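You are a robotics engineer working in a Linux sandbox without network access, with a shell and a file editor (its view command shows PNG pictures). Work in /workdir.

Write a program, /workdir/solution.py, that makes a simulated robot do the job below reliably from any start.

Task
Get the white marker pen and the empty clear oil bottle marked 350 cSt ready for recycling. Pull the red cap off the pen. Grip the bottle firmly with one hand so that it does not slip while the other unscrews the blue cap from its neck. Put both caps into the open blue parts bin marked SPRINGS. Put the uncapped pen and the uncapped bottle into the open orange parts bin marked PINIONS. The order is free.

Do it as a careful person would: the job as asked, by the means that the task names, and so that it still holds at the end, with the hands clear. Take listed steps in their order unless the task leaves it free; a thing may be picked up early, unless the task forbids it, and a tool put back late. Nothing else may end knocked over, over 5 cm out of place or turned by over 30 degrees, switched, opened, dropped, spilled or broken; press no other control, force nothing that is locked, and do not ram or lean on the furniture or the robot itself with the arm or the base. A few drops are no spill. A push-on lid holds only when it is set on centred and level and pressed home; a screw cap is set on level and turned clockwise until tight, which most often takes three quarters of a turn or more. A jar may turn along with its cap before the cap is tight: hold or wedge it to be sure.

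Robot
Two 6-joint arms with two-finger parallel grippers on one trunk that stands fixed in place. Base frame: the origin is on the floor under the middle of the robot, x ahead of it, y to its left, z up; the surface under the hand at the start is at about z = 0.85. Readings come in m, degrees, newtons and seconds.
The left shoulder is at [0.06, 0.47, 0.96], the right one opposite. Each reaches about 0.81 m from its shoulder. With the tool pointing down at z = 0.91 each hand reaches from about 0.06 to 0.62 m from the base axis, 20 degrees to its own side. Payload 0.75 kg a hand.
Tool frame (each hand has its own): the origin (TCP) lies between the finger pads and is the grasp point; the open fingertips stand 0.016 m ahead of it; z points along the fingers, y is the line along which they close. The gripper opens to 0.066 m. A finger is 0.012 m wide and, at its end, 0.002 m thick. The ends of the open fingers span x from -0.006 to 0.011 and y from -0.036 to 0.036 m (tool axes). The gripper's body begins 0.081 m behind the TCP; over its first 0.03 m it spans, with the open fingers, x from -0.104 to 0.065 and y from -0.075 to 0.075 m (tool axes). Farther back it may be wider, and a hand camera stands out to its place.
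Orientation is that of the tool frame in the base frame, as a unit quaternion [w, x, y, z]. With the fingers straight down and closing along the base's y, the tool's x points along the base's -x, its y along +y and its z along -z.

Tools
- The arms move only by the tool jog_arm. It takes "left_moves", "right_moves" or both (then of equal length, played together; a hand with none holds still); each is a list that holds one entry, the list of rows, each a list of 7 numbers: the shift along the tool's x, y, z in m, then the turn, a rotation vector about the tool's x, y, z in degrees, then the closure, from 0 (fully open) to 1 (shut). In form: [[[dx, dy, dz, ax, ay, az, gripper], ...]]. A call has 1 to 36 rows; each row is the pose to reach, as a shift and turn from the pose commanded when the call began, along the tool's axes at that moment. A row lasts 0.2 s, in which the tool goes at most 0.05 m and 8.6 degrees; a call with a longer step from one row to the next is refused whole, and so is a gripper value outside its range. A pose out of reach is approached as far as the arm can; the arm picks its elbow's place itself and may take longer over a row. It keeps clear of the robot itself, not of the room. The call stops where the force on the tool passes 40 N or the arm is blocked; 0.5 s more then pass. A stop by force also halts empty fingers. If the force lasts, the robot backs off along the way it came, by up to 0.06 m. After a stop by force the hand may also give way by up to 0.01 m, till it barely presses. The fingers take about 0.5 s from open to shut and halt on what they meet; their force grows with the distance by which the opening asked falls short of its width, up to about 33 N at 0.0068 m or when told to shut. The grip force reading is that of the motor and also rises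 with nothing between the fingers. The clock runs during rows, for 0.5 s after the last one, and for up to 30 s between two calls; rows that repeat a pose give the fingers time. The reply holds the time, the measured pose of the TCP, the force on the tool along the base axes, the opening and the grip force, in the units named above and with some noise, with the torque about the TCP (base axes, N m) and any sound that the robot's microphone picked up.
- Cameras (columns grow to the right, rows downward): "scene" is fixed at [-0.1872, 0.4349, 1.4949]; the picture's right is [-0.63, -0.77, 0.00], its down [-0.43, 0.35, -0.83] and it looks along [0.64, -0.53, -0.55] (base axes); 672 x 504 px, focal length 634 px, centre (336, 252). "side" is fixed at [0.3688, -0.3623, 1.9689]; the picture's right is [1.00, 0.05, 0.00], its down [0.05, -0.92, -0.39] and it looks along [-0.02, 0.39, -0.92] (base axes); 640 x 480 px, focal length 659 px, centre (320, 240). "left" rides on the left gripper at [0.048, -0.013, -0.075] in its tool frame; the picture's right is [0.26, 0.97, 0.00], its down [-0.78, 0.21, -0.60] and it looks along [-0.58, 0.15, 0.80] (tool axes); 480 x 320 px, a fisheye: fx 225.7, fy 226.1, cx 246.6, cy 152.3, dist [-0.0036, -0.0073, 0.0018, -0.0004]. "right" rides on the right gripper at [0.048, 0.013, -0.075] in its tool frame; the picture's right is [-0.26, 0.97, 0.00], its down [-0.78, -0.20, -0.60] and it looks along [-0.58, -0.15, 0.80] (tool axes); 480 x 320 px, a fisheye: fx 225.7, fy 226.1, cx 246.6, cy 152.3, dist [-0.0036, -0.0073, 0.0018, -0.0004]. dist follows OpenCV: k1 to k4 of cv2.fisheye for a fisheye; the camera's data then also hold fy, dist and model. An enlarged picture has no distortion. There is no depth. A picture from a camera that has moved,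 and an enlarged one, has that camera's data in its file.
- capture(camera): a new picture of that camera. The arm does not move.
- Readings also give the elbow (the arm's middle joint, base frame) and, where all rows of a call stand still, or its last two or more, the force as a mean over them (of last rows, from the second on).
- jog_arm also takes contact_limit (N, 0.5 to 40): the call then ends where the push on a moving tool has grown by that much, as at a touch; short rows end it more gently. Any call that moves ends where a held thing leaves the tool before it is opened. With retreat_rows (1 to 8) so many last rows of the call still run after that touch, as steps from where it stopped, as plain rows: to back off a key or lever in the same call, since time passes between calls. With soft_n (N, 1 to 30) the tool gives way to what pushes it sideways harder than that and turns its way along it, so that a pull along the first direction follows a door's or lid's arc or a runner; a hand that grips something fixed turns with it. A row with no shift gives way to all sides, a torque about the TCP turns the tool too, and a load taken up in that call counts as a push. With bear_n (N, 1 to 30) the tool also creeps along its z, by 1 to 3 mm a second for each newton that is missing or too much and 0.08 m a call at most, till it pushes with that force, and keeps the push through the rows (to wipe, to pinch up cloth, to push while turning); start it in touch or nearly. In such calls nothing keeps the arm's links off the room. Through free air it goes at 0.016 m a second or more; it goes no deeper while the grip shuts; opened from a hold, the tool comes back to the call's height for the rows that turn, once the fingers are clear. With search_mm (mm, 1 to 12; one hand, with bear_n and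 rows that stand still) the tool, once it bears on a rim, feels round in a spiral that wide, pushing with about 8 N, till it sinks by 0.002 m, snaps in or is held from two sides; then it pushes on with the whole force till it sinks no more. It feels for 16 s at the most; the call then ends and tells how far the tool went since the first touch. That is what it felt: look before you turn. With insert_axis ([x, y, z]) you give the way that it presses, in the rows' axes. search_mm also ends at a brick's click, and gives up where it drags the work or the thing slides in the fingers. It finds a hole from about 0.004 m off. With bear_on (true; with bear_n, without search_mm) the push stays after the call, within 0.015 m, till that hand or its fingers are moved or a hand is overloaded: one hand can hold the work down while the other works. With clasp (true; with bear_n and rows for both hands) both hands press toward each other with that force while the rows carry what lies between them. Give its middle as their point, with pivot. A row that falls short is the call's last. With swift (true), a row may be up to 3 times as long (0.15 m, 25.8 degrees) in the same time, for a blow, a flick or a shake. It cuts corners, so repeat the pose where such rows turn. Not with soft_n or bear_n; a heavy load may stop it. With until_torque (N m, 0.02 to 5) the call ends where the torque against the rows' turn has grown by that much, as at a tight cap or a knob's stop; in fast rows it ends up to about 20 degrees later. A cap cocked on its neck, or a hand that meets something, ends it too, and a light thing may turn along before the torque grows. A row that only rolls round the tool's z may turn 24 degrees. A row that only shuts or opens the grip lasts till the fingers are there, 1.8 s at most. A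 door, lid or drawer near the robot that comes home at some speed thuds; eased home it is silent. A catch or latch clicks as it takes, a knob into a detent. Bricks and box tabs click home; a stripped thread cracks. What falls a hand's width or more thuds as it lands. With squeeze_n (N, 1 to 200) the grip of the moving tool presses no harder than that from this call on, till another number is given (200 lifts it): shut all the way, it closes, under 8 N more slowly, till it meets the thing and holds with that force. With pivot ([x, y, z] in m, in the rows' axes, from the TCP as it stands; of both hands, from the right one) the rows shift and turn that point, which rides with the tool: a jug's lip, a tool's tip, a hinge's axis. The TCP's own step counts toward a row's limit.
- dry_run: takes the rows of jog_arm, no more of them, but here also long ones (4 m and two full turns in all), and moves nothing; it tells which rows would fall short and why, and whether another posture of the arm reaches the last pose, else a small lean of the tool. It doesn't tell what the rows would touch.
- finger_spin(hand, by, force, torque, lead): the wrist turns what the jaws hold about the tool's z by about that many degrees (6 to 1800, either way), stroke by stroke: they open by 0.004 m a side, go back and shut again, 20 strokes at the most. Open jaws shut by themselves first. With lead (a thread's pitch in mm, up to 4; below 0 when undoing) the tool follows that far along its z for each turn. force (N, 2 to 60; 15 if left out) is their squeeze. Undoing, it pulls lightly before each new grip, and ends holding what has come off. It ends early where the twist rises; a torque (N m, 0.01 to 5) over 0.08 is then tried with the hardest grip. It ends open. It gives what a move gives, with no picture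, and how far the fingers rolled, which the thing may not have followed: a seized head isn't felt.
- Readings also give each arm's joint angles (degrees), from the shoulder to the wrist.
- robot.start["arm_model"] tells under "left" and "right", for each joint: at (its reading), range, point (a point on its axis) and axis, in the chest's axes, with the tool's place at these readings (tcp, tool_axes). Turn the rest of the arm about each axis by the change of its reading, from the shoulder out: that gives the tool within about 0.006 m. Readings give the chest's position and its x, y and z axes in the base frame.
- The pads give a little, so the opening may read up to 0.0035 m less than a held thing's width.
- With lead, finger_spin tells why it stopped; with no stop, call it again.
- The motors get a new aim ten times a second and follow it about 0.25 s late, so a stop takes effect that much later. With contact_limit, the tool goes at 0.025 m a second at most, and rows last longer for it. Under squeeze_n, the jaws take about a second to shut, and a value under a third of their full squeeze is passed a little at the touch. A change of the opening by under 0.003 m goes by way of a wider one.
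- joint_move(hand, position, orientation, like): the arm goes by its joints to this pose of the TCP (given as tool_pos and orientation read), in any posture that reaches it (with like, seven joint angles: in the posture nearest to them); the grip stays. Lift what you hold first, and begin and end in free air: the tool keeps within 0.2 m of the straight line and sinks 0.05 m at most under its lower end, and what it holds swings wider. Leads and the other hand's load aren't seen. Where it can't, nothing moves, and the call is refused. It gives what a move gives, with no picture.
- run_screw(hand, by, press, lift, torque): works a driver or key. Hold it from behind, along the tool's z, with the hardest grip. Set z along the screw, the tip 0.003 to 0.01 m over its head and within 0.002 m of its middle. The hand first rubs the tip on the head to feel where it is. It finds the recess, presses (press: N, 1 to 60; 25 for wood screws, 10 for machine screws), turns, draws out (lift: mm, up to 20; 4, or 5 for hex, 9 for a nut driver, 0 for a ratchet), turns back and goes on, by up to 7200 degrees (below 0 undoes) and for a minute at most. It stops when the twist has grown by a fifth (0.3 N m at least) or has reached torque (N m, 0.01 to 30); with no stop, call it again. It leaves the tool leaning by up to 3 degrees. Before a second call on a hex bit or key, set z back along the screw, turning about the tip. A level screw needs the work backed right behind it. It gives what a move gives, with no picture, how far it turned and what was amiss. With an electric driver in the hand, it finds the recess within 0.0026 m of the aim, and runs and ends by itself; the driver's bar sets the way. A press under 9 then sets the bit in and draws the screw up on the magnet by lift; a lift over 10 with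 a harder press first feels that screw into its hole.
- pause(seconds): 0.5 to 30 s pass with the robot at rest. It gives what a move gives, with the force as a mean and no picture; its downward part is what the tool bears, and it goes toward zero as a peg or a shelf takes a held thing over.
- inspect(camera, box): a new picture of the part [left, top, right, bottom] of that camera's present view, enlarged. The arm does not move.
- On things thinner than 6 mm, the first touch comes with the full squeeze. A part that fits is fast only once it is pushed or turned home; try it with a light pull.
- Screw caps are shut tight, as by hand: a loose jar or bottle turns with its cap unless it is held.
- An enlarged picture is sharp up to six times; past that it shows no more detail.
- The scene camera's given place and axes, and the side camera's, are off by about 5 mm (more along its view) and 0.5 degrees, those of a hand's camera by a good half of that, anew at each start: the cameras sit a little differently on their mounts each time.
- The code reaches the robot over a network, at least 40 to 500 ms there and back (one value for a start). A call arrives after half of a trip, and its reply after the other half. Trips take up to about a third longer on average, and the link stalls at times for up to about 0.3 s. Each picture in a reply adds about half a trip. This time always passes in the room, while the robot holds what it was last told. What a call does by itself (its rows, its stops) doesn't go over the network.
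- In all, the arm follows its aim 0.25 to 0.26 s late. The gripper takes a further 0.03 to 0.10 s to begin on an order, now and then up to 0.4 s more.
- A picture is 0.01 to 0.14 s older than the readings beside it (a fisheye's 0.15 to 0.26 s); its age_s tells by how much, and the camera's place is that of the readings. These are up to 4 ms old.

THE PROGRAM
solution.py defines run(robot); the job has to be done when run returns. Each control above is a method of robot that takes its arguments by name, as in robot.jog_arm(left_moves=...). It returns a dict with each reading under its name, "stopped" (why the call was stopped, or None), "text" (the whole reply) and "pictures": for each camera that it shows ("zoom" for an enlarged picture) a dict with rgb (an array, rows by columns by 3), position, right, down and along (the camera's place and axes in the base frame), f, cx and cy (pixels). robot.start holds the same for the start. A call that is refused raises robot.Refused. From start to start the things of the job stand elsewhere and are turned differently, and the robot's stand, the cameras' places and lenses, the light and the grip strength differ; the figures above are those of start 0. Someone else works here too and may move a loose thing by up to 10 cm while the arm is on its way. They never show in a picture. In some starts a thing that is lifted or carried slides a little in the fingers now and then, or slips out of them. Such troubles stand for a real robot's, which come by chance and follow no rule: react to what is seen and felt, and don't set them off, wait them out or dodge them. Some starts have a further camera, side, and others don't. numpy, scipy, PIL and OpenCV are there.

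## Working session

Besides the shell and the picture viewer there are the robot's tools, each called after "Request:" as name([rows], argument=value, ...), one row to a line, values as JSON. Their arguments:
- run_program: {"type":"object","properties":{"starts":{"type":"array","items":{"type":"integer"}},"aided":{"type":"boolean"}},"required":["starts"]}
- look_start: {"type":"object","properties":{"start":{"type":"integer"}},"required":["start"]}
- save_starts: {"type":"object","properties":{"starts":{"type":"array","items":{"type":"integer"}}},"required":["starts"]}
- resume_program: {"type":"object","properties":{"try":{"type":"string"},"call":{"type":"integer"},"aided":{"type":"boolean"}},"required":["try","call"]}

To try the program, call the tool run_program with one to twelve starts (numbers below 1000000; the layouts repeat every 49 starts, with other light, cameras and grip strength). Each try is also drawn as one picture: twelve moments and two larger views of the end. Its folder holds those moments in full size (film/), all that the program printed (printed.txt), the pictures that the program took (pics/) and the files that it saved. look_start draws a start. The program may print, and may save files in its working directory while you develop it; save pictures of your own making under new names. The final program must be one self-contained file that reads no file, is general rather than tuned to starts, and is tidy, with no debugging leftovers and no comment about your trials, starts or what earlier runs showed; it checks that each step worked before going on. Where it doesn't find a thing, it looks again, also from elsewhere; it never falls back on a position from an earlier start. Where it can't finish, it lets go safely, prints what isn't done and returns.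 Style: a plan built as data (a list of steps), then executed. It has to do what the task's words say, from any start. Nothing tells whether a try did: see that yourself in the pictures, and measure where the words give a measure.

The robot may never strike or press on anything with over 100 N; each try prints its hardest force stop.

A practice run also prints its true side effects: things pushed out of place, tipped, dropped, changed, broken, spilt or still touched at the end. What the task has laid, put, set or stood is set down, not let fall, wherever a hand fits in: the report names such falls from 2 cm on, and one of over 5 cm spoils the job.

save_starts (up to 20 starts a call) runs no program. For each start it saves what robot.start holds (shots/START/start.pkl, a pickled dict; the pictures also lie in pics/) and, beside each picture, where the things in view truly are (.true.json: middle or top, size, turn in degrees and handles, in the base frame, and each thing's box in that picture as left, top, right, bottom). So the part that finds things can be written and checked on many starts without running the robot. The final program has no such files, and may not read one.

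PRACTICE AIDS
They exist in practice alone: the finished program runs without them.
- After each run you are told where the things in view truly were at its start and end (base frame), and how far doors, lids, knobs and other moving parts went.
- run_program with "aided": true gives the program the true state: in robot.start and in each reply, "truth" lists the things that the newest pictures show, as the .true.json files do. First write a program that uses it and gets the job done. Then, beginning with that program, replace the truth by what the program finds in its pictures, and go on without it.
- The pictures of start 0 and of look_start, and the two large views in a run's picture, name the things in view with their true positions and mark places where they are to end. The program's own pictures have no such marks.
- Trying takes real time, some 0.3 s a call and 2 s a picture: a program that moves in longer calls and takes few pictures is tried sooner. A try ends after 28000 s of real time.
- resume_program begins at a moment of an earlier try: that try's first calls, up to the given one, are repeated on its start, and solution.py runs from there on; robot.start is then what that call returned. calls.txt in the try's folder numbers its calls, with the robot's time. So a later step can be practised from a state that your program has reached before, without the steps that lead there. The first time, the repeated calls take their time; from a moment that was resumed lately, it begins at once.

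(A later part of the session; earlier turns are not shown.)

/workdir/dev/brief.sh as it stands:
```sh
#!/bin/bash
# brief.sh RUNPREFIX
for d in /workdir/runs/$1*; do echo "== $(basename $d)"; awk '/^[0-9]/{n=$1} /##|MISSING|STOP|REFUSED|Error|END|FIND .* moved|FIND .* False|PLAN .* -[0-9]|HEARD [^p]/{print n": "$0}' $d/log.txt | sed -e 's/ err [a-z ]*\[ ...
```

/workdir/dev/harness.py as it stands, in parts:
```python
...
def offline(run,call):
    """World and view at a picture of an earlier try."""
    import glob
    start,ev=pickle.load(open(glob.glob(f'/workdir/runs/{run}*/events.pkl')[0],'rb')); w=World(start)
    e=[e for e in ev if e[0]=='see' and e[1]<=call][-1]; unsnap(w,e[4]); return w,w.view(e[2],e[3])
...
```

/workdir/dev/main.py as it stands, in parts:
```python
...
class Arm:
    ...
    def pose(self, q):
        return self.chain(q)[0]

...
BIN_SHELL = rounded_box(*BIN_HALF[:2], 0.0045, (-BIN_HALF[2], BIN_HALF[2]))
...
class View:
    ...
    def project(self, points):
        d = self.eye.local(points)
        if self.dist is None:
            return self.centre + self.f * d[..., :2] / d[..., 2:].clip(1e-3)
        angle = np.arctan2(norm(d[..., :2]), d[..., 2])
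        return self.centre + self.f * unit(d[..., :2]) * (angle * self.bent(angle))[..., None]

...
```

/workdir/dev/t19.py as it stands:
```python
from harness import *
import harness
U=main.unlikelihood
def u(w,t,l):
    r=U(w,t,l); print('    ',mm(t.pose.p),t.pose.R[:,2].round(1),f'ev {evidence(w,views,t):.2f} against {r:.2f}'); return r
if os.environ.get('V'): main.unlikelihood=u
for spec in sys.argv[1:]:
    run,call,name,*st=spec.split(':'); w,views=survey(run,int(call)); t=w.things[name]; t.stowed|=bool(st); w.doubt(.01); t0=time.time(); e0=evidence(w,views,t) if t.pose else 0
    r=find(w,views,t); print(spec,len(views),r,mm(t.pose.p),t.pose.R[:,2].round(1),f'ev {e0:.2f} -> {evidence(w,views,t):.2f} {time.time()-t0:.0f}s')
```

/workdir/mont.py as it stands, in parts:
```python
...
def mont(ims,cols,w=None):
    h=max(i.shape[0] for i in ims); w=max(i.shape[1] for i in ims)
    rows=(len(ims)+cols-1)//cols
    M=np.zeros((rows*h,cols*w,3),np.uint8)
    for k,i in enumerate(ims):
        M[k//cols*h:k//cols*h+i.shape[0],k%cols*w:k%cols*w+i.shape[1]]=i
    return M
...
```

Request:
run_program(starts=[31,32,33,34,35,37], aided=true)

```text
start 31: the program ran to its end; ended at 250 s after 170 calls; force stops 0; side effects: none; picture: runs/024_start31/film.png
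truly, at the start (base frame, m): marker pen middle [0.51, -0.059, 0.858], turned 0.0 degrees; marker cap middle [0.51, -0.112, 0.859], turned 0.0 degrees; parts bin middle [0.37, -0.098, 0.875], turned -88.0 degrees; parts bin middle [0.393, 0.093, 0.875], turned -91.0 degrees; damper oil bottle middle [0.511, 0.282, 0.905], turned -175.0 degrees; oil bottle cap middle [0.511, 0.282, 0.955], turned -175.0 degrees; wheel hub middle [0.649, 0.004, 0.904], turned to 0.0 degrees (shut 0.0, open 360.0); rear axle middle [0.649, 0.042, 0.904], turned to 0.0 degrees (shut 0.0, open 360.0); pinion gear middle [0.671, 0.017, 0.907], turned to -0.0 degrees (shut 0.0, open 360.0)
truly, at the end (base frame, m): marker pen middle [0.4, 0.118, 0.863], turned 91.0 degrees; marker cap middle [0.401, -0.103, 0.863], turned -171.0 degrees; parts bin middle [0.373, -0.097, 0.875], turned -88.0 degrees; parts bin middle [0.393, 0.098, 0.875], turned -91.0 degrees; damper oil bottle middle [0.395, 0.08, 0.873], turned 92.0 degrees; oil bottle cap middle [0.364, -0.104, 0.862], turned -137.0 degrees; lap timer reset key middle [0.658, 0.627, 0.866], slid to -0.0 (shut 0.0, open 0.001); lap timer start key middle [0.658, 0.653, 0.866], slid to -0.0 (shut 0.0, open 0.001); battery pack middle [0.65, 0.47, 0.862], turned -83.0 degrees; dusting brush middle [0.638, -0.444, 0.858], turned -20.0 degrees; pocket lap timer middle [0.67, 0.64, 0.859], turned -90.0 degrees; microfibre cloth middle [0.673, -0.737, 0.853], its own corners [[0.563, -0.644, 0.853], [0.578, -0.841, 0.853], [0.776, -0.827, 0.856], [0.761, -0.63, 0.853]], 100% lying open
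truly, parts that move: wheel hub turns from 0 (shut) to 360 (open) degrees: 0 at the start, 0 to 0 on the way, 0 at the end; rear axle turns from 0 (shut) to 360 (open) degrees: 0 at the start, 0 to 0 on the way, 0 at the end; pinion gear turns from 0 (shut) to 360 (open) degrees: -0 at the start, -0 to -0 on the way, -0 at the end; lap timer reset key slides from 0 (shut) to 1 (open) mm: -0 at the start, -0 to -0 on the way, -0 at the end; lap timer start key slides from 0 (shut) to 1 (open) mm: -0 at the start, -0 to -0 on the way, -0 at the end; tie rod turns from -15 (shut) to 15 (open) degrees: 0 at the start, 0 to 0 on the way, 0 at the end
uncap pen: the pen is not where it was
uncap bottle: the bottle is not where it was
Done: both caps are in the blue bin, the pen and the bottle in the orange bin.

start 32: the program ran to its end; ended at 254 s after 173 calls; force stops 0; side effects: none; picture: runs/024_start32/film.png
truly, at the start (base frame, m): marker pen middle [0.46, -0.109, 0.858], turned 0.0 degrees; marker cap middle [0.46, -0.162, 0.859], turned 0.0 degrees; parts bin middle [0.283, -0.249, 0.875], turned 24.0 degrees; parts bin middle [0.374, 0.024, 0.875], turned -80.0 degrees; damper oil bottle middle [0.329, 0.151, 0.905], turned -101.0 degrees; oil bottle cap middle [0.329, 0.151, 0.955], turned -101.0 degrees; rear axle middle [0.599, -0.008, 0.904], turned to 0.0 degrees (shut 0.0, open 360.0); wheel hub middle [0.599, -0.046, 0.904], turned to 0.0 degrees (shut 0.0, open 360.0); pinion gear middle [0.621, -0.033, 0.907], turned to -0.0 degrees (shut 0.0, open 360.0)
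truly, at the end (base frame, m): marker pen middle [0.376, 0.034, 0.862], turned 100.0 degrees; marker cap middle [0.292, -0.276, 0.863], turned 123.0 degrees; parts bin middle [0.281, -0.245, 0.875], turned 24.0 degrees; parts bin middle [0.375, 0.027, 0.875], turned -83.0 degrees; damper oil bottle middle [0.375, 0.009, 0.872], turned 99.0 degrees; oil bottle cap middle [0.277, -0.234, 0.862], turned 30.0 degrees; dusting brush middle [0.588, -0.494, 0.858], turned -20.0 degrees; sponge middle [0.7, -0.6, 0.869]; microfibre cloth middle [0.623, -0.787, 0.853], its own corners [[0.513, -0.694, 0.853], [0.528, -0.891, 0.853], [0.725, -0.876, 0.856], [0.711, -0.68, 0.853]], 100% lying open; spur gear middle [0.61, -0.354, 0.859], turned -90.0 degrees; parts tray middle [0.61, -0.33, 0.863], turned -90.0 degrees; spur gear middle [0.61, -0.304, 0.859], turned -90.0 degrees
truly, parts that move: rear axle turns from 0 (shut) to 360 (open) degrees: 0 at the start, 0 to 0 on the way, 0 at the end; wheel hub turns from 0 (shut) to 360 (open) degrees: 0 at the start, 0 to 0 on the way, 0 at the end; pinion gear turns from 0 (shut) to 360 (open) degrees: -0 at the start, -0 to -0 on the way, -0 at the end; lap timer reset key slides from 0 (shut) to 1 (open) mm: -0 at the start, -0 to -0 on the way, -0 at the end; lap timer start key slides from 0 (shut) to 1 (open) mm: -0 at the start, -0 to -0 on the way, -0 at the end; transmitter steering wheel turns from 0 (shut) to 35 (open) degrees: 0 at the start, 0 to 0 on the way, 0 at the end
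uncap pen: a hand has lost its hold on the pen
Done: both caps are in the blue bin, the pen and the bottle in the orange bin.

start 33: the program ran to its end; ended at 316 s after 217 calls; force stops 4, the hardest at 40 N; side effects: none; picture: runs/024_start33/film.png
truly, at the start (base frame, m): marker pen middle [0.51, -0.059, 0.858], turned 0.0 degrees; marker cap middle [0.51, -0.112, 0.859], turned 0.0 degrees; parts bin middle [0.36, -0.073, 0.875], turned -159.0 degrees; parts bin middle [0.384, 0.272, 0.875], turned -172.0 degrees; damper oil bottle middle [0.473, 0.089, 0.905], turned -116.0 degrees; oil bottle cap middle [0.473, 0.089, 0.955], turned -116.0 degrees; rear axle middle [0.649, 0.042, 0.904], turned to 0.0 degrees (shut 0.0, open 360.0); wheel hub middle [0.649, 0.004, 0.904], turned to 0.0 degrees (shut 0.0, open 360.0); pinion gear middle [0.671, 0.017, 0.907], turned to -0.0 degrees (shut 0.0, open 360.0)
truly, at the end (base frame, m): marker pen middle [0.356, 0.268, 0.862], turned 2.0 degrees; marker cap middle [0.364, -0.072, 0.863], turned -72.0 degrees; parts bin middle [0.362, -0.078, 0.875], turned -159.0 degrees; parts bin middle [0.388, 0.271, 0.875], turned -172.0 degrees; damper oil bottle middle [0.396, 0.265, 0.873], turned -3.0 degrees; oil bottle cap middle [0.386, -0.107, 0.862], turned -48.0 degrees; lap timer reset key middle [0.658, 0.627, 0.866], slid to -0.0 (shut 0.0, open 0.001); lap timer start key middle [0.658, 0.653, 0.866], slid to -0.0 (shut 0.0, open 0.001); battery pack middle [0.65, 0.47, 0.862], turned -83.0 degrees; pocket lap timer middle [0.67, 0.64, 0.859], turned -90.0 degrees; dusting brush middle [0.638, -0.444, 0.858], turned -20.0 degrees; microfibre cloth middle [0.673, -0.737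, 0.853], its own corners [[0.563, -0.644, 0.853], [0.578, -0.841, 0.853], [0.776, -0.827, 0.856], [0.761, -0.63, 0.853]], 100% lying open; battery pack middle [0.718, 0.425, 0.862], turned -86.0 degrees
truly, parts that move: rear axle turns from 0 (shut) to 360 (open) degrees: 0 at the start, 0 to 0 on the way, 0 at the end; wheel hub turns from 0 (shut) to 360 (open) degrees: 0 at the start, 0 to 0 on the way, 0 at the end; pinion gear turns from 0 (shut) to 360 (open) degrees: -0 at the start, -0 to -0 on the way, -0 at the end; lap timer reset key slides from 0 (shut) to 1 (open) mm: -0 at the start, -0 to -0 on the way, -0 at the end; lap timer start key slides from 0 (shut) to 1 (open) mm: -0 at the start, -0 to -0 on the way, -0 at the end; transmitter steering wheel turns from 0 (shut) to 35 (open) degrees: 0 at the start, 0 to 0 on the way, 0 at the end
uncap bottle: the cap does not come off the bottle
uncap bottle: the bottle has slid in the fingers
uncap bottle: the bottle is not where it was
Done: both caps are in the blue bin, the pen and the bottle in the orange bin.

start 34: the program ran to its end; ended at 413 s after 231 calls; force stops 0; side effects: none; picture: runs/024_start34/film.png
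truly, at the start (base frame, m): marker pen middle [0.46, -0.059, 0.858], turned 0.0 degrees; marker cap middle [0.46, -0.112, 0.859], turned 0.0 degrees; parts bin middle [0.305, -0.075, 0.875], turned -109.0 degrees; parts bin middle [0.288, 0.167, 0.875], turned 172.0 degrees; damper oil bottle middle [0.413, 0.337, 0.905], turned 153.0 degrees; oil bottle cap middle [0.413, 0.337, 0.955], turned 153.0 degrees; dusting brush middle [0.588, -0.444, 0.858], turned -20.0 degrees; rear axle middle [0.599, 0.042, 0.904], turned to 0.0 degrees (shut 0.0, open 360.0)
truly, at the end (base frame, m): marker pen middle [0.271, 0.169, 0.862], turned -5.0 degrees; marker cap middle [0.245, -0.075, 0.863], turned 2.0 degrees; parts bin middle [0.305, -0.074, 0.875], turned -109.0 degrees; parts bin middle [0.288, 0.166, 0.875], turned 172.0 degrees; damper oil bottle middle [0.299, 0.164, 0.873], turned -4.0 degrees; oil bottle cap middle [0.302, -0.046, 0.867], turned -60.0 degrees; lap timer reset key middle [0.608, 0.627, 0.866], slid to -0.0 (shut 0.0, open 0.001); lap timer start key middle [0.608, 0.653, 0.866], slid to -0.0 (shut 0.0, open 0.001); battery pack middle [0.6, 0.47, 0.862], turned -83.0 degrees; pocket lap timer middle [0.62, 0.64, 0.859], turned -90.0 degrees; dusting brush middle [0.588, -0.444, 0.858], turned -20.0 degrees; microfibre cloth middle [0.623, -0.737, 0.853], its own corners [[0.513, -0.644, 0.853], [0.528, -0.84, 0.853], [0.726, -0.826, 0.856], [0.711, -0.63, 0.853]], 100% lying open; transmitter steering wheel middle [0.767, 0.58, 1.005], turned to 0.0 degrees (shut 0.0, open 35.0); sponge middle [0.7, -0.55, 0.869]; battery pack middle [0.668, 0.425, 0.862], turned -86.0 degrees; kitchen scale tare button middle [0.654, 0.785, 0.869], slid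 to -0.0 (shut 0.0, open 0.002)
truly, parts that move: rear axle turns from 0 (shut) to 360 (open) degrees: 0 at the start, 0 to 0 on the way, 0 at the end; lap timer reset key slides from 0 (shut) to 1 (open) mm: -0 at the start, -0 to -0 on the way, -0 at the end; lap timer start key slides from 0 (shut) to 1 (open) mm: -0 at the start, -0 to -0 on the way, -0 at the end; transmitter steering wheel turns from 0 (shut) to 35 (open) degrees: 0 at the start, 0 to 0 on the way, 0 at the end; kitchen scale tare button slides from 0 (shut) to 2 (open) mm: -0 at the start, -0 to -0 on the way, -0 at the end; wheel hub turns from 0 (shut) to 360 (open) degrees: 0 at the start, 0 to 0 on the way, 0 at the end; pinion gear turns from 0 (shut) to 360 (open) degrees: -0 at the start, -0 to -0 on the way, -0 at the end; tie rod turns from -15 (shut) to 15 (open) degrees: 0 at the start, 0 to 0 on the way, 0 at the end
uncap pen: the pen is not where it was
stow pen: the orange bin is not where it was
stow blue cap: a move was stopped: the held thing left the tool
stow blue cap: the blue cap is nowhere to be seen
stow blue cap: the blue cap is nowhere to be seen
Not done: stow blue cap in the blue bin

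start 35: the program ran to its end; ended at 337 s after 190 calls; force stops 0; side effects: none; picture: runs/024_start35/film.png
truly, at the start (base frame, m): marker pen middle [0.46, -0.009, 0.858], turned 0.0 degrees; marker cap middle [0.46, -0.062, 0.859], turned 0.0 degrees; parts bin middle [0.347, -0.142, 0.875], turned -150.0 degrees; parts bin middle [0.285, 0.063, 0.875], turned -157.0 degrees; damper oil bottle middle [0.402, 0.24, 0.905], turned 150.0 degrees; oil bottle cap middle [0.402, 0.24, 0.955], turned 150.0 degrees; rear axle middle [0.599, 0.092, 0.904], turned to 0.0 degrees (shut 0.0, open 360.0); wheel hub middle [0.599, 0.054, 0.904], turned to 0.0 degrees (shut 0.0, open 360.0); pinion gear middle [0.621, 0.067, 0.907], turned to -0.0 degrees (shut 0.0, open 360.0); plus battery lead middle [0.703, 0.128, 0.914]; cleaning swab middle [0.665, 0.352, 0.855], turned -22.0 degrees; spur gear middle [0.61, -0.204, 0.859], turned -90.0 degrees; model car chassis middle [0.723, 0.1, 0.918], turned -90.0 degrees; car stand middle [0.69, 0.106, 0.877], turned -90.0 degrees; parts tray middle [0.61, -0.23, 0.863], turned -90.0 degrees
truly, at the end (base frame, m): marker pen middle [0.264, 0.059, 0.862], turned 12.0 degrees; marker cap middle [0.329, -0.114, 0.863], turned -38.0 degrees; parts bin middle [0.346, -0.142, 0.875], turned -149.0 degrees; parts bin middle [0.281, 0.062, 0.875], turned -157.0 degrees; damper oil bottle middle [0.291, 0.067, 0.872], turned -164.0 degrees; oil bottle cap middle [0.36, -0.171, 0.862], turned 98.0 degrees; battery pack middle [0.6, 0.52, 0.862], turned -83.0 degrees; lap timer reset key middle [0.608, 0.677, 0.866], slid to -0.0 (shut 0.0, open 0.001); lap timer start key middle [0.608, 0.703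, 0.866], slid to -0.0 (shut 0.0, open 0.001); microfibre cloth middle [0.623, -0.687, 0.853], its own corners [[0.513, -0.594, 0.853], [0.528, -0.79, 0.853], [0.726, -0.776, 0.856], [0.711, -0.58, 0.853]], 100% lying open; pocket lap timer middle [0.62, 0.69, 0.859], turned -90.0 degrees; dusting brush middle [0.588, -0.394, 0.858], turned -20.0 degrees; battery pack middle [0.668, 0.475, 0.862], turned -86.0 degrees; sponge middle [0.7, -0.5, 0.869]
truly, parts that move: rear axle turns from 0 (shut) to 360 (open) degrees: 0 at the start, 0 to 0 on the way, 0 at the end; wheel hub turns from 0 (shut) to 360 (open) degrees: 0 at the start, 0 to 0 on the way, 0 at the end; pinion gear turns from 0 (shut) to 360 (open) degrees: -0 at the start, -0 to -0 on the way, -0 at the end; lap timer reset key slides from 0 (shut) to 1 (open) mm: -0 at the start, -0 to -0 on the way, -0 at the end; lap timer start key slides from 0 (shut) to 1 (open) mm: -0 at the start, -0 to -0 on the way, -0 at the end; transmitter steering wheel turns from 0 (shut) to 35 (open) degrees: 0 at the start, 0 to 0 on the way, 0 at the end
uncap pen: a hand has lost its hold on the pen
stow red cap: the blue bin is not where it was
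stow bottle: the orange bin is not where it was
Done: both caps are in the blue bin, the pen and the bottle in the orange bin.

start 37: the program ran to its end; ended at 270 s after 158 calls; force stops 0; side effects: none; picture: runs/024_start37/film.png
truly, at the start (base frame, m): marker pen middle [0.46, -0.059, 0.858], turned 0.0 degrees; marker cap middle [0.46, -0.112, 0.859], turned 0.0 degrees; parts bin middle [0.272, -0.154, 0.875], turned -173.0 degrees; parts bin middle [0.321, 0.093, 0.875], turned 66.0 degrees; damper oil bottle middle [0.46, 0.171, 0.905], turned -153.0 degrees; oil bottle cap middle [0.46, 0.171, 0.955], turned -153.0 degrees; rear axle middle [0.599, 0.042, 0.904], turned to 0.0 degrees (shut 0.0, open 360.0); wheel hub middle [0.599, 0.004, 0.904], turned to 0.0 degrees (shut 0.0, open 360.0); pinion gear middle [0.621, 0.017, 0.907], turned to -0.0 degrees (shut 0.0, open 360.0); plus battery lead middle [0.703, 0.078, 0.914]
truly, at the end (base frame, m): marker pen middle [0.334, 0.104, 0.862], turned 60.0 degrees; marker cap middle [0.272, -0.126, 0.863], turned 85.0 degrees; parts bin middle [0.272, -0.154, 0.875], turned -173.0 degrees; parts bin middle [0.322, 0.092, 0.875], turned 63.0 degrees; damper oil bottle middle [0.311, 0.089, 0.872], turned 60.0 degrees; oil bottle cap middle [0.268, -0.165, 0.862], turned 48.0 degrees; dusting brush middle [0.588, -0.444, 0.858], turned -20.0 degrees; pocket lap timer middle [0.62, 0.64, 0.859], turned -90.0 degrees; battery pack middle [0.6, 0.47, 0.862], turned -83.0 degrees; microfibre cloth middle [0.623, -0.737, 0.853], its own corners [[0.513, -0.644, 0.853], [0.528, -0.841, 0.853], [0.726, -0.826, 0.856], [0.711, -0.63, 0.853]], 100% lying open; sponge middle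 [0.7, -0.55, 0.869]; battery pack middle [0.668, 0.425, 0.862], turned -86.0 degrees; spur gear middle [0.61, -0.304, 0.859], turned -90.0 degrees
truly, parts that move: rear axle turns from 0 (shut) to 360 (open) degrees: 0 at the start, 0 to 0 on the way, 0 at the end; wheel hub turns from 0 (shut) to 360 (open) degrees: 0 at the start, 0 to 0 on the way, 0 at the end; pinion gear turns from 0 (shut) to 360 (open) degrees: -0 at the start, -0 to -0 on the way, -0 at the end; transmitter steering wheel turns from 0 (shut) to 35 (open) degrees: 0 at the start, 0 to 0 on the way, 0 at the end; tie rod turns from -15 (shut) to 15 (open) degrees: 0 at the start, 0 to 0 on the way, 0 at the end
uncap bottle: the bottle is not where it was
stow blue cap: the blue bin is not where it was
Done: both caps are in the blue bin, the pen and the bottle in the orange bin.
```

```bash
cd /workdir && dev/brief.sh 024_start33 170 | head -40; n=$(grep -n "INJECT \['loose" runs/024_start33/log.txt | cut -d: -f1); sed -n "$((n-3)),$((n+75))p" runs/024_start33/log.txt | sed -e 's/ err \(pen\|red cap\|blue cap\)\[[^]]*\]//g; s/\[ */[/g; s/  */ /g' | cut -c1-170
```

```text
== 024_start33
: ## SCENARIO blind:pen:4,loose:bottle:unscrew>shove:body
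125: ## INJECT ['loose', 'bottle', 'unscrew>shove', 'body']
128: 128 uncap>pull>shove L4 p[361  43 972] F[-12  13  -2] w34.7 R4 p[369 -15 990] F[-8 -8  1] w24.4 STOP stopped in row 4 (right hand): the force on the tool passed its 
129: 129 uncap>pull>shove L7 p[348  57 964] F[-11  14  -5] w34.7 R7 p[356  -6 988] F[-2 -1  1] w24.4 STOP stopped in row 7 (left hand): the force on the tool passed its l
130: 130 uncap>pull>shove L7 p[336  43 971] F[ 2 -4  3] w34.7 R7 p[345 -23 994] F[-6 -6  0] w24.4 STOP stopped in row 6 (right hand): the force on the tool passed its lim
131: 131 uncap>pull>shove L7 p[324  63 963] F[-8  9 -3] w34.7 R7 p[334 -14 993] F[2 3 0] w24.8 STOP stopped in row 7 (left hand): the force on the tool passed its limit a
131: ## uncap bottle: the cap does not come off the bottle
139:    seen  MISSING bottle
142:    FIND bottle True 1s at [11 -1 -4] z[-1.  -0.   0.3] ev 0.15 moved [-5 -1 -8] 
142: ## uncap bottle: the bottle has slid in the fingers
144:    seen blue bin,orange bin,red cap,pen MISSING bottle
147:    FIND bottle True 1s at [11 -1 -4] z[-1.   0.   0.3] ev 0.15 moved [0 0 0] 
152:    seen blue bin MISSING bottle
155:    FIND bottle True 2s at [-20  -1  10] z[-0.9  0.   0.4] ev 0.32 moved [-29   0  12] 
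155: ## uncap bottle: the bottle is not where it was
215: ## Done: both caps are in the blue bin, the pen and the bottle in the orange bin.
215: END real 769s cpu 68 {'capture': 190, 'jog_arm': 511} {'left': [0.13, 1.14, 0.51, 0.17, 0.22, 0.19], 'right': [0.06, 1.11, 0.46, 0.19, 0.19, 0.19]}
123 uncap>take>glide R3 p[380 -14 1003] F[-12 -11 -1] w51.5 t178
124 uncap>take>glide R3 p[381 -7 996] F[-11 -10 0] w51.5 t179
125 uncap>take>shut>jaws R3 p[381 -6 996] F[-6 -8 1] w24.1 t180
## INJECT ['loose', 'bottle', 'unscrew>shove', 'body']
126 uncap>unscrew>shove L3 p[375 37 966] F[14 -17 0] w34.7 R3 p[380 -5 996] F[-1 0 1] w24.1 t184
127 uncap>unscrew>shove R22 p[382 -6 995] F[-1 -1 1] w24.1 t190
128 uncap>pull>shove L4 p[361 43 972] F[-12 13 -2] w34.7 R4 p[369 -15 990] F[-8 -8 1] w24.4 STOP stopped in row 4 (right hand): the force on the tool passed its limit at 
129 uncap>pull>shove L7 p[348 57 964] F[-11 14 -5] w34.7 R7 p[356 -6 988] F[-2 -1 1] w24.4 STOP stopped in row 7 (left hand): the force on the tool passed its limit at 40
130 uncap>pull>shove L7 p[336 43 971] F[2 -4 3] w34.7 R7 p[345 -23 994] F[-6 -6 0] w24.4 STOP stopped in row 6 (right hand): the force on the tool passed its limit at 40 
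131 uncap>pull>shove L7 p[324 63 963] F[-8 9 -3] w34.7 R7 p[334 -14 993] F[2 3 0] w24.8 STOP stopped in row 7 (left hand): the force on the tool passed its limit at 40 N 
## uncap bottle: the cap does not come off the bottle
132 recover>jaws L3 p[324 62 963] F[-7 9 -3] w34.7 t198
133 recover>jaws R3 p[334 -14 992] F[2 1 2] w33.7 t199
134 uncap>locate>look scene 
 seen blue bin,orange bin,red cap,pen err bottle[0 28 -16]
135 uncap>locate>look side 
 seen orange bin,red cap,pen,blue bin,bottle err bottle[7 33 -18]
136 uncap>park>travel R20 p[382 -581 1116] F[-11 5 -9] w33.7 t205
 PLAN meeting bottle right 2.74 3s
137 uncap>travel L5 p[366 58 982] F[-12 14 -5] w34.7 t210
138 uncap>glide L3 p[365 61 978] F[9 -11 0] w34.7 t211
139 uncap>check_load>look left 
 seen MISSING bottle err bottle[1 38 -9]
140 uncap>check_load>look scene 
 seen orange bin,red cap,pen,blue bin,bottle err bottle[3 39 -9]
141 uncap>check_load>look side 
 seen blue bin,orange bin,red cap,pen err bottle[3 38 -8]
142 uncap>check_load>look right 
 seen err bottle[3 38 -8]
 FIND bottle True 1s at [11 -1 -4] z[-1. -0. 0.3] ev 0.15 moved [-5 -1 -8] err bottle[3 37 1]
## uncap bottle: the bottle has slid in the fingers
143 recover>jaws L3 p[365 62 978] F[7 -8 -1] w34.7 t214
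144 uncap>locate>look scene 
 seen blue bin,orange bin,red cap,pen MISSING bottle err bottle[3 38 1]
145 uncap>locate>look side 
 seen blue bin,orange bin,red cap,pen err bottle[3 38 1]
146 uncap>locate>look left 
 seen bottle err bottle[2 37 1]
147 uncap>locate>look right 
 seen err bottle[2 37 1]
 FIND bottle True 1s at [11 -1 -4] z[-1. 0. 0.3] ev 0.15 moved [0 0 0] err bottle[2 37 1]
 PLAN meeting bottle right 3.12 3s
148 uncap>travel L6 p[383 9 967] F[-16 13 -2] w34.7 t222
149 uncap>glide L3 p[383 9 966] F[5 -4 6] w34.7 t223
150 uncap>check_load>look left 
 seen bottle err bottle[3 37 -8]
151 uncap>take>travel R16 p[419 -74 1004] F[-15 -8 0] w51.5 t227
152 uncap>take>confirm>look right 
 seen blue bin MISSING bottle err bottle[4 36 -8]
153 uncap>take>confirm>look scene 
 seen orange bin,pen err bottle[3 36 -8]
154 uncap>take>confirm>look side 
 seen blue bin,orange bin,red cap err bottle[3 36 -8]
155 uncap>take>confirm>look left 
 seen blue bin,bottle tool[-3 -2 6] err bottle[-1 33 -2]
 FIND bottle True 2s at [-20 -1 10] z[-0.9 0. 0.4] ev 0.32 moved [-29 0 12] err bottle[1 -1 4]
## uncap bottle: the bottle is not where it was
156 recover>jaws L3 p[383 10 964] F[-3 1 2] w34.7 t232
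157 recover>withdraw>glide R4 p[436 -122 1034] F[-1 2 -8] w51.5 t233
158 uncap>locate>look scene 
 seen blue bin,orange bin,pen err bottle[2 -1 4]
159 uncap>locate>look side 
 seen orange bin,red cap,pen,blue bin,bottle err bottle[2 -2 4]
160 uncap>park>travel R14 p[383 -581 1116] F[-10 4 -8] w51.5 t238
 PLAN meeting bottle right 3.25 3s
161 uncap>travel L7 p[402 86 958] F[17 -10 -3] w34.7 t243
162 uncap>glide L3 p[403 87 960] F[-2 0 -10] w34.7 t244
163 uncap>check_load>look left 
 seen blue bin tool[-2 3 -4] err bottle[1 1 0]
164 uncap>take>travel R22 p[381 -39 1021] F[-10 -10 0] w51.5 t249
165 uncap>take>travel R1 p[380 -31 1019] F[-10 -10 0] w51.5 t250
166 uncap>take>confirm>look right 
 seen blue bin,bottle tool[-1 0 -4] err bottle[1 -1 0]
167 uncap>take>confirm>look scene 
 seen blue bin,bottle,orange bin,red cap err bottle[2 -1 1]
168 uncap>take>confirm>look side 
 seen blue bin,bottle,red cap err bottle[2 -1 1]
169 uncap>take>glide R3 p[386 -8 1016] F[-10 -11 0] w51.5 t252
170 uncap>take>confirm>look right 
```

```bash
cd /workdir && n=$(grep -n "INJECT \['drop" runs/024_start34/log.txt | cut -d: -f1); sed -n "$n,\$p" runs/024_start34/log.txt | grep -v "^   seen" | grep "FIND\|peer>look \(left\|right\)\|peer>travel\|##\|TRUE" | sed -e 's/\[ */[/g; s/  */ /g' | cut -c1-120 | head -40
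```

```text
## INJECT ['drop', 'blue cap', 'release>travel', '0']
 TRUE red cap at [245 -75 863] 2.0 90
## stow blue cap: a move was stopped: the held thing left the tool
 TRUE blue cap at [302 -46 867] -60.0 90
 FIND red cap True 0s at [246 -75 861] z[-0.1 1. -0. ] ev 0.32 moved [-61 -7 0] err red cap[1 0 -2] err bottle[2 -1 2]
 FIND blue cap False 3s at [348 -85 861] z[0. 0. 1.] ev -0.29 moved [0 0 0] err bottle[2 -1 2] err blue cap[46 -39 -6]
 TRUE pen at [271 169 862] -5.0 90
 TRUE bottle at [299 164 873] -4.0 90
 FIND blue cap False 2s at [348 -85 861] z[0. 0. 1.] ev 0.00 moved [0 0 0] err blue cap[46 -39 -6]
 FIND blue cap False 2s at [348 -85 861] z[0. 0. 1.] ev 0.00 moved [0 0 0] err blue cap[46 -39 -6]
142 stow>locate>search>peer>travel R15 p[340 -98 1007] F[-8 -10 -4] w65.9 t234
143 stow>locate>search>peer>look right 
145 stow>locate>search>peer>look left 
 FIND blue cap False 3s at [348 -85 861] z[0. 0. 1.] ev -0.62 moved [0 0 0] err blue cap[46 -39 -6]
146 stow>locate>search>peer>travel R7 p[308 -92 1005] F[-11 -9 -5] w65.9 t240
147 stow>locate>search>peer>look right 
149 stow>locate>search>peer>look left 
 FIND blue cap False 3s at [348 -85 861] z[0. 0. 1.] ev -0.59 moved [0 0 0] err blue cap[46 -39 -6]
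151 stow>locate>search>peer>travel L22 p[281 168 1012] F[-6 13 -5] w65.7 t253
152 stow>locate>search>peer>travel L2 p[276 148 1007] F[-5 14 -6] w65.7 t254
153 stow>locate>search>peer>look left 
155 stow>locate>search>peer>look right 
 FIND blue cap False 1s at [348 -85 861] z[0. 0. 1.] ev 0.00 moved [0 0 0] err blue cap[46 -39 -6]
156 stow>locate>search>peer>travel L22 p[383 152 1094] F[-15 12 -11] w65.7 t262
157 stow>locate>search>peer>travel L8 p[423 155 1124] F[-15 9 -9] w65.7 t265
158 stow>locate>search>peer>look left 
160 stow>locate>search>peer>look right 
 FIND blue cap False 2s at [348 -85 861] z[0. 0. 1.] ev 0.00 moved [0 0 0] err blue cap[46 -39 -6]
162 stow>locate>search>peer>travel R22 p[389 -247 1121] F[-10 -10 -10] w65.9 t276
163 stow>locate>search>peer>travel R8 p[396 -134 1122] F[-12 -15 -12] w65.9 t278
164 stow>locate>search>peer>look right 
166 stow>locate>search>peer>look left 
 FIND blue cap False 3s at [348 -85 861] z[0. 0. 1.] ev -0.41 moved [0 0 0] err blue cap[46 -39 -6]
169 stow>locate>search>peer>travel L13 p[411 436 1122] F[-13 0 -10] w65.7 t294
170 stow>locate>search>peer>look left 
172 stow>locate>search>peer>look right 
 FIND blue cap False 2s at [348 -85 861] z[0. 0. 1.] ev 0.00 moved [0 0 0] err blue cap[46 -39 -6]
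174 stow>locate>search>peer>travel R20 p[398 -420 1127] F[6 0 8] w65.9 t305
175 stow>locate>search>peer>look right 
177 stow>locate>search>peer>look left 
```

```bash
cd /workdir/dev && export OMP_NUM_THREADS=1 && cat > t24.py <<'E'
from harness import *
sys.path.insert(0,'/workdir'); from mont import mont
ims=[]
for spec in sys.argv[1:]:
    run,call=spec.split(':'); w,v=offline(run,int(call)); b=w.things['blue bin']
    px=v.project(b.pose(BIN_SHELL)); lo=np.maximum(px.min(0)-5,0).astype(int); hi=np.minimum(px.max(0)+5,v.size).astype(int)
    c=v.rgb.clip(0,255).astype(np.uint8)[lo[1]:hi[1],lo[0]:hi[0],::-1]; s=400/max(c.shape[:2]); ims.append(cv2.resize(c,None,fx=s,fy=s,interpolation=cv2.INTER_CUBIC))
cv2.imwrite('/tmp/m.png',mont(ims,3))
E
python3 t24.py 024_start34:143 024_start34:147 024_start34:164 024_start34:148 021_start18:150 024_start31:170; V=1 python3 t19.py "024_start34:149:blue cap"
```

```text
     [612 257 863] [-1.  0. -0.] ev 0.25 against 0.55
     [612 257 863] [ 1. -0.  0.] ev 0.25 against 0.55
     [611 257 863] [ 0.2 -1.  -0. ] ev 0.20 against 0.55
     [611 258 863] [-0.2  1.   0. ] ev 0.20 against 0.55
     [611 219 863] [-1. -0.  0.] ev 0.16 against 0.53
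     [ 578 -215  863] [-1. -0.  0.] ev 0.04 against 0.25
     [611 219 863] [ 1.  0. -0.] ev 0.16 against 0.53
     [ 576 -215  863] [-0.5  0.9  0. ] ev 0.02 against 0.29
     [ 578 -215  863] [ 0.2 -1.  -0. ] ev 0.07 against 0.41
     [ 580 -214  863] [ 1.  0. -0.] ev 0.05 against 0.42
024_start34:149:blue cap 3 False [348 -85 861] [0. 0. 1.] ev -0.55 -> -0.55 2s
```

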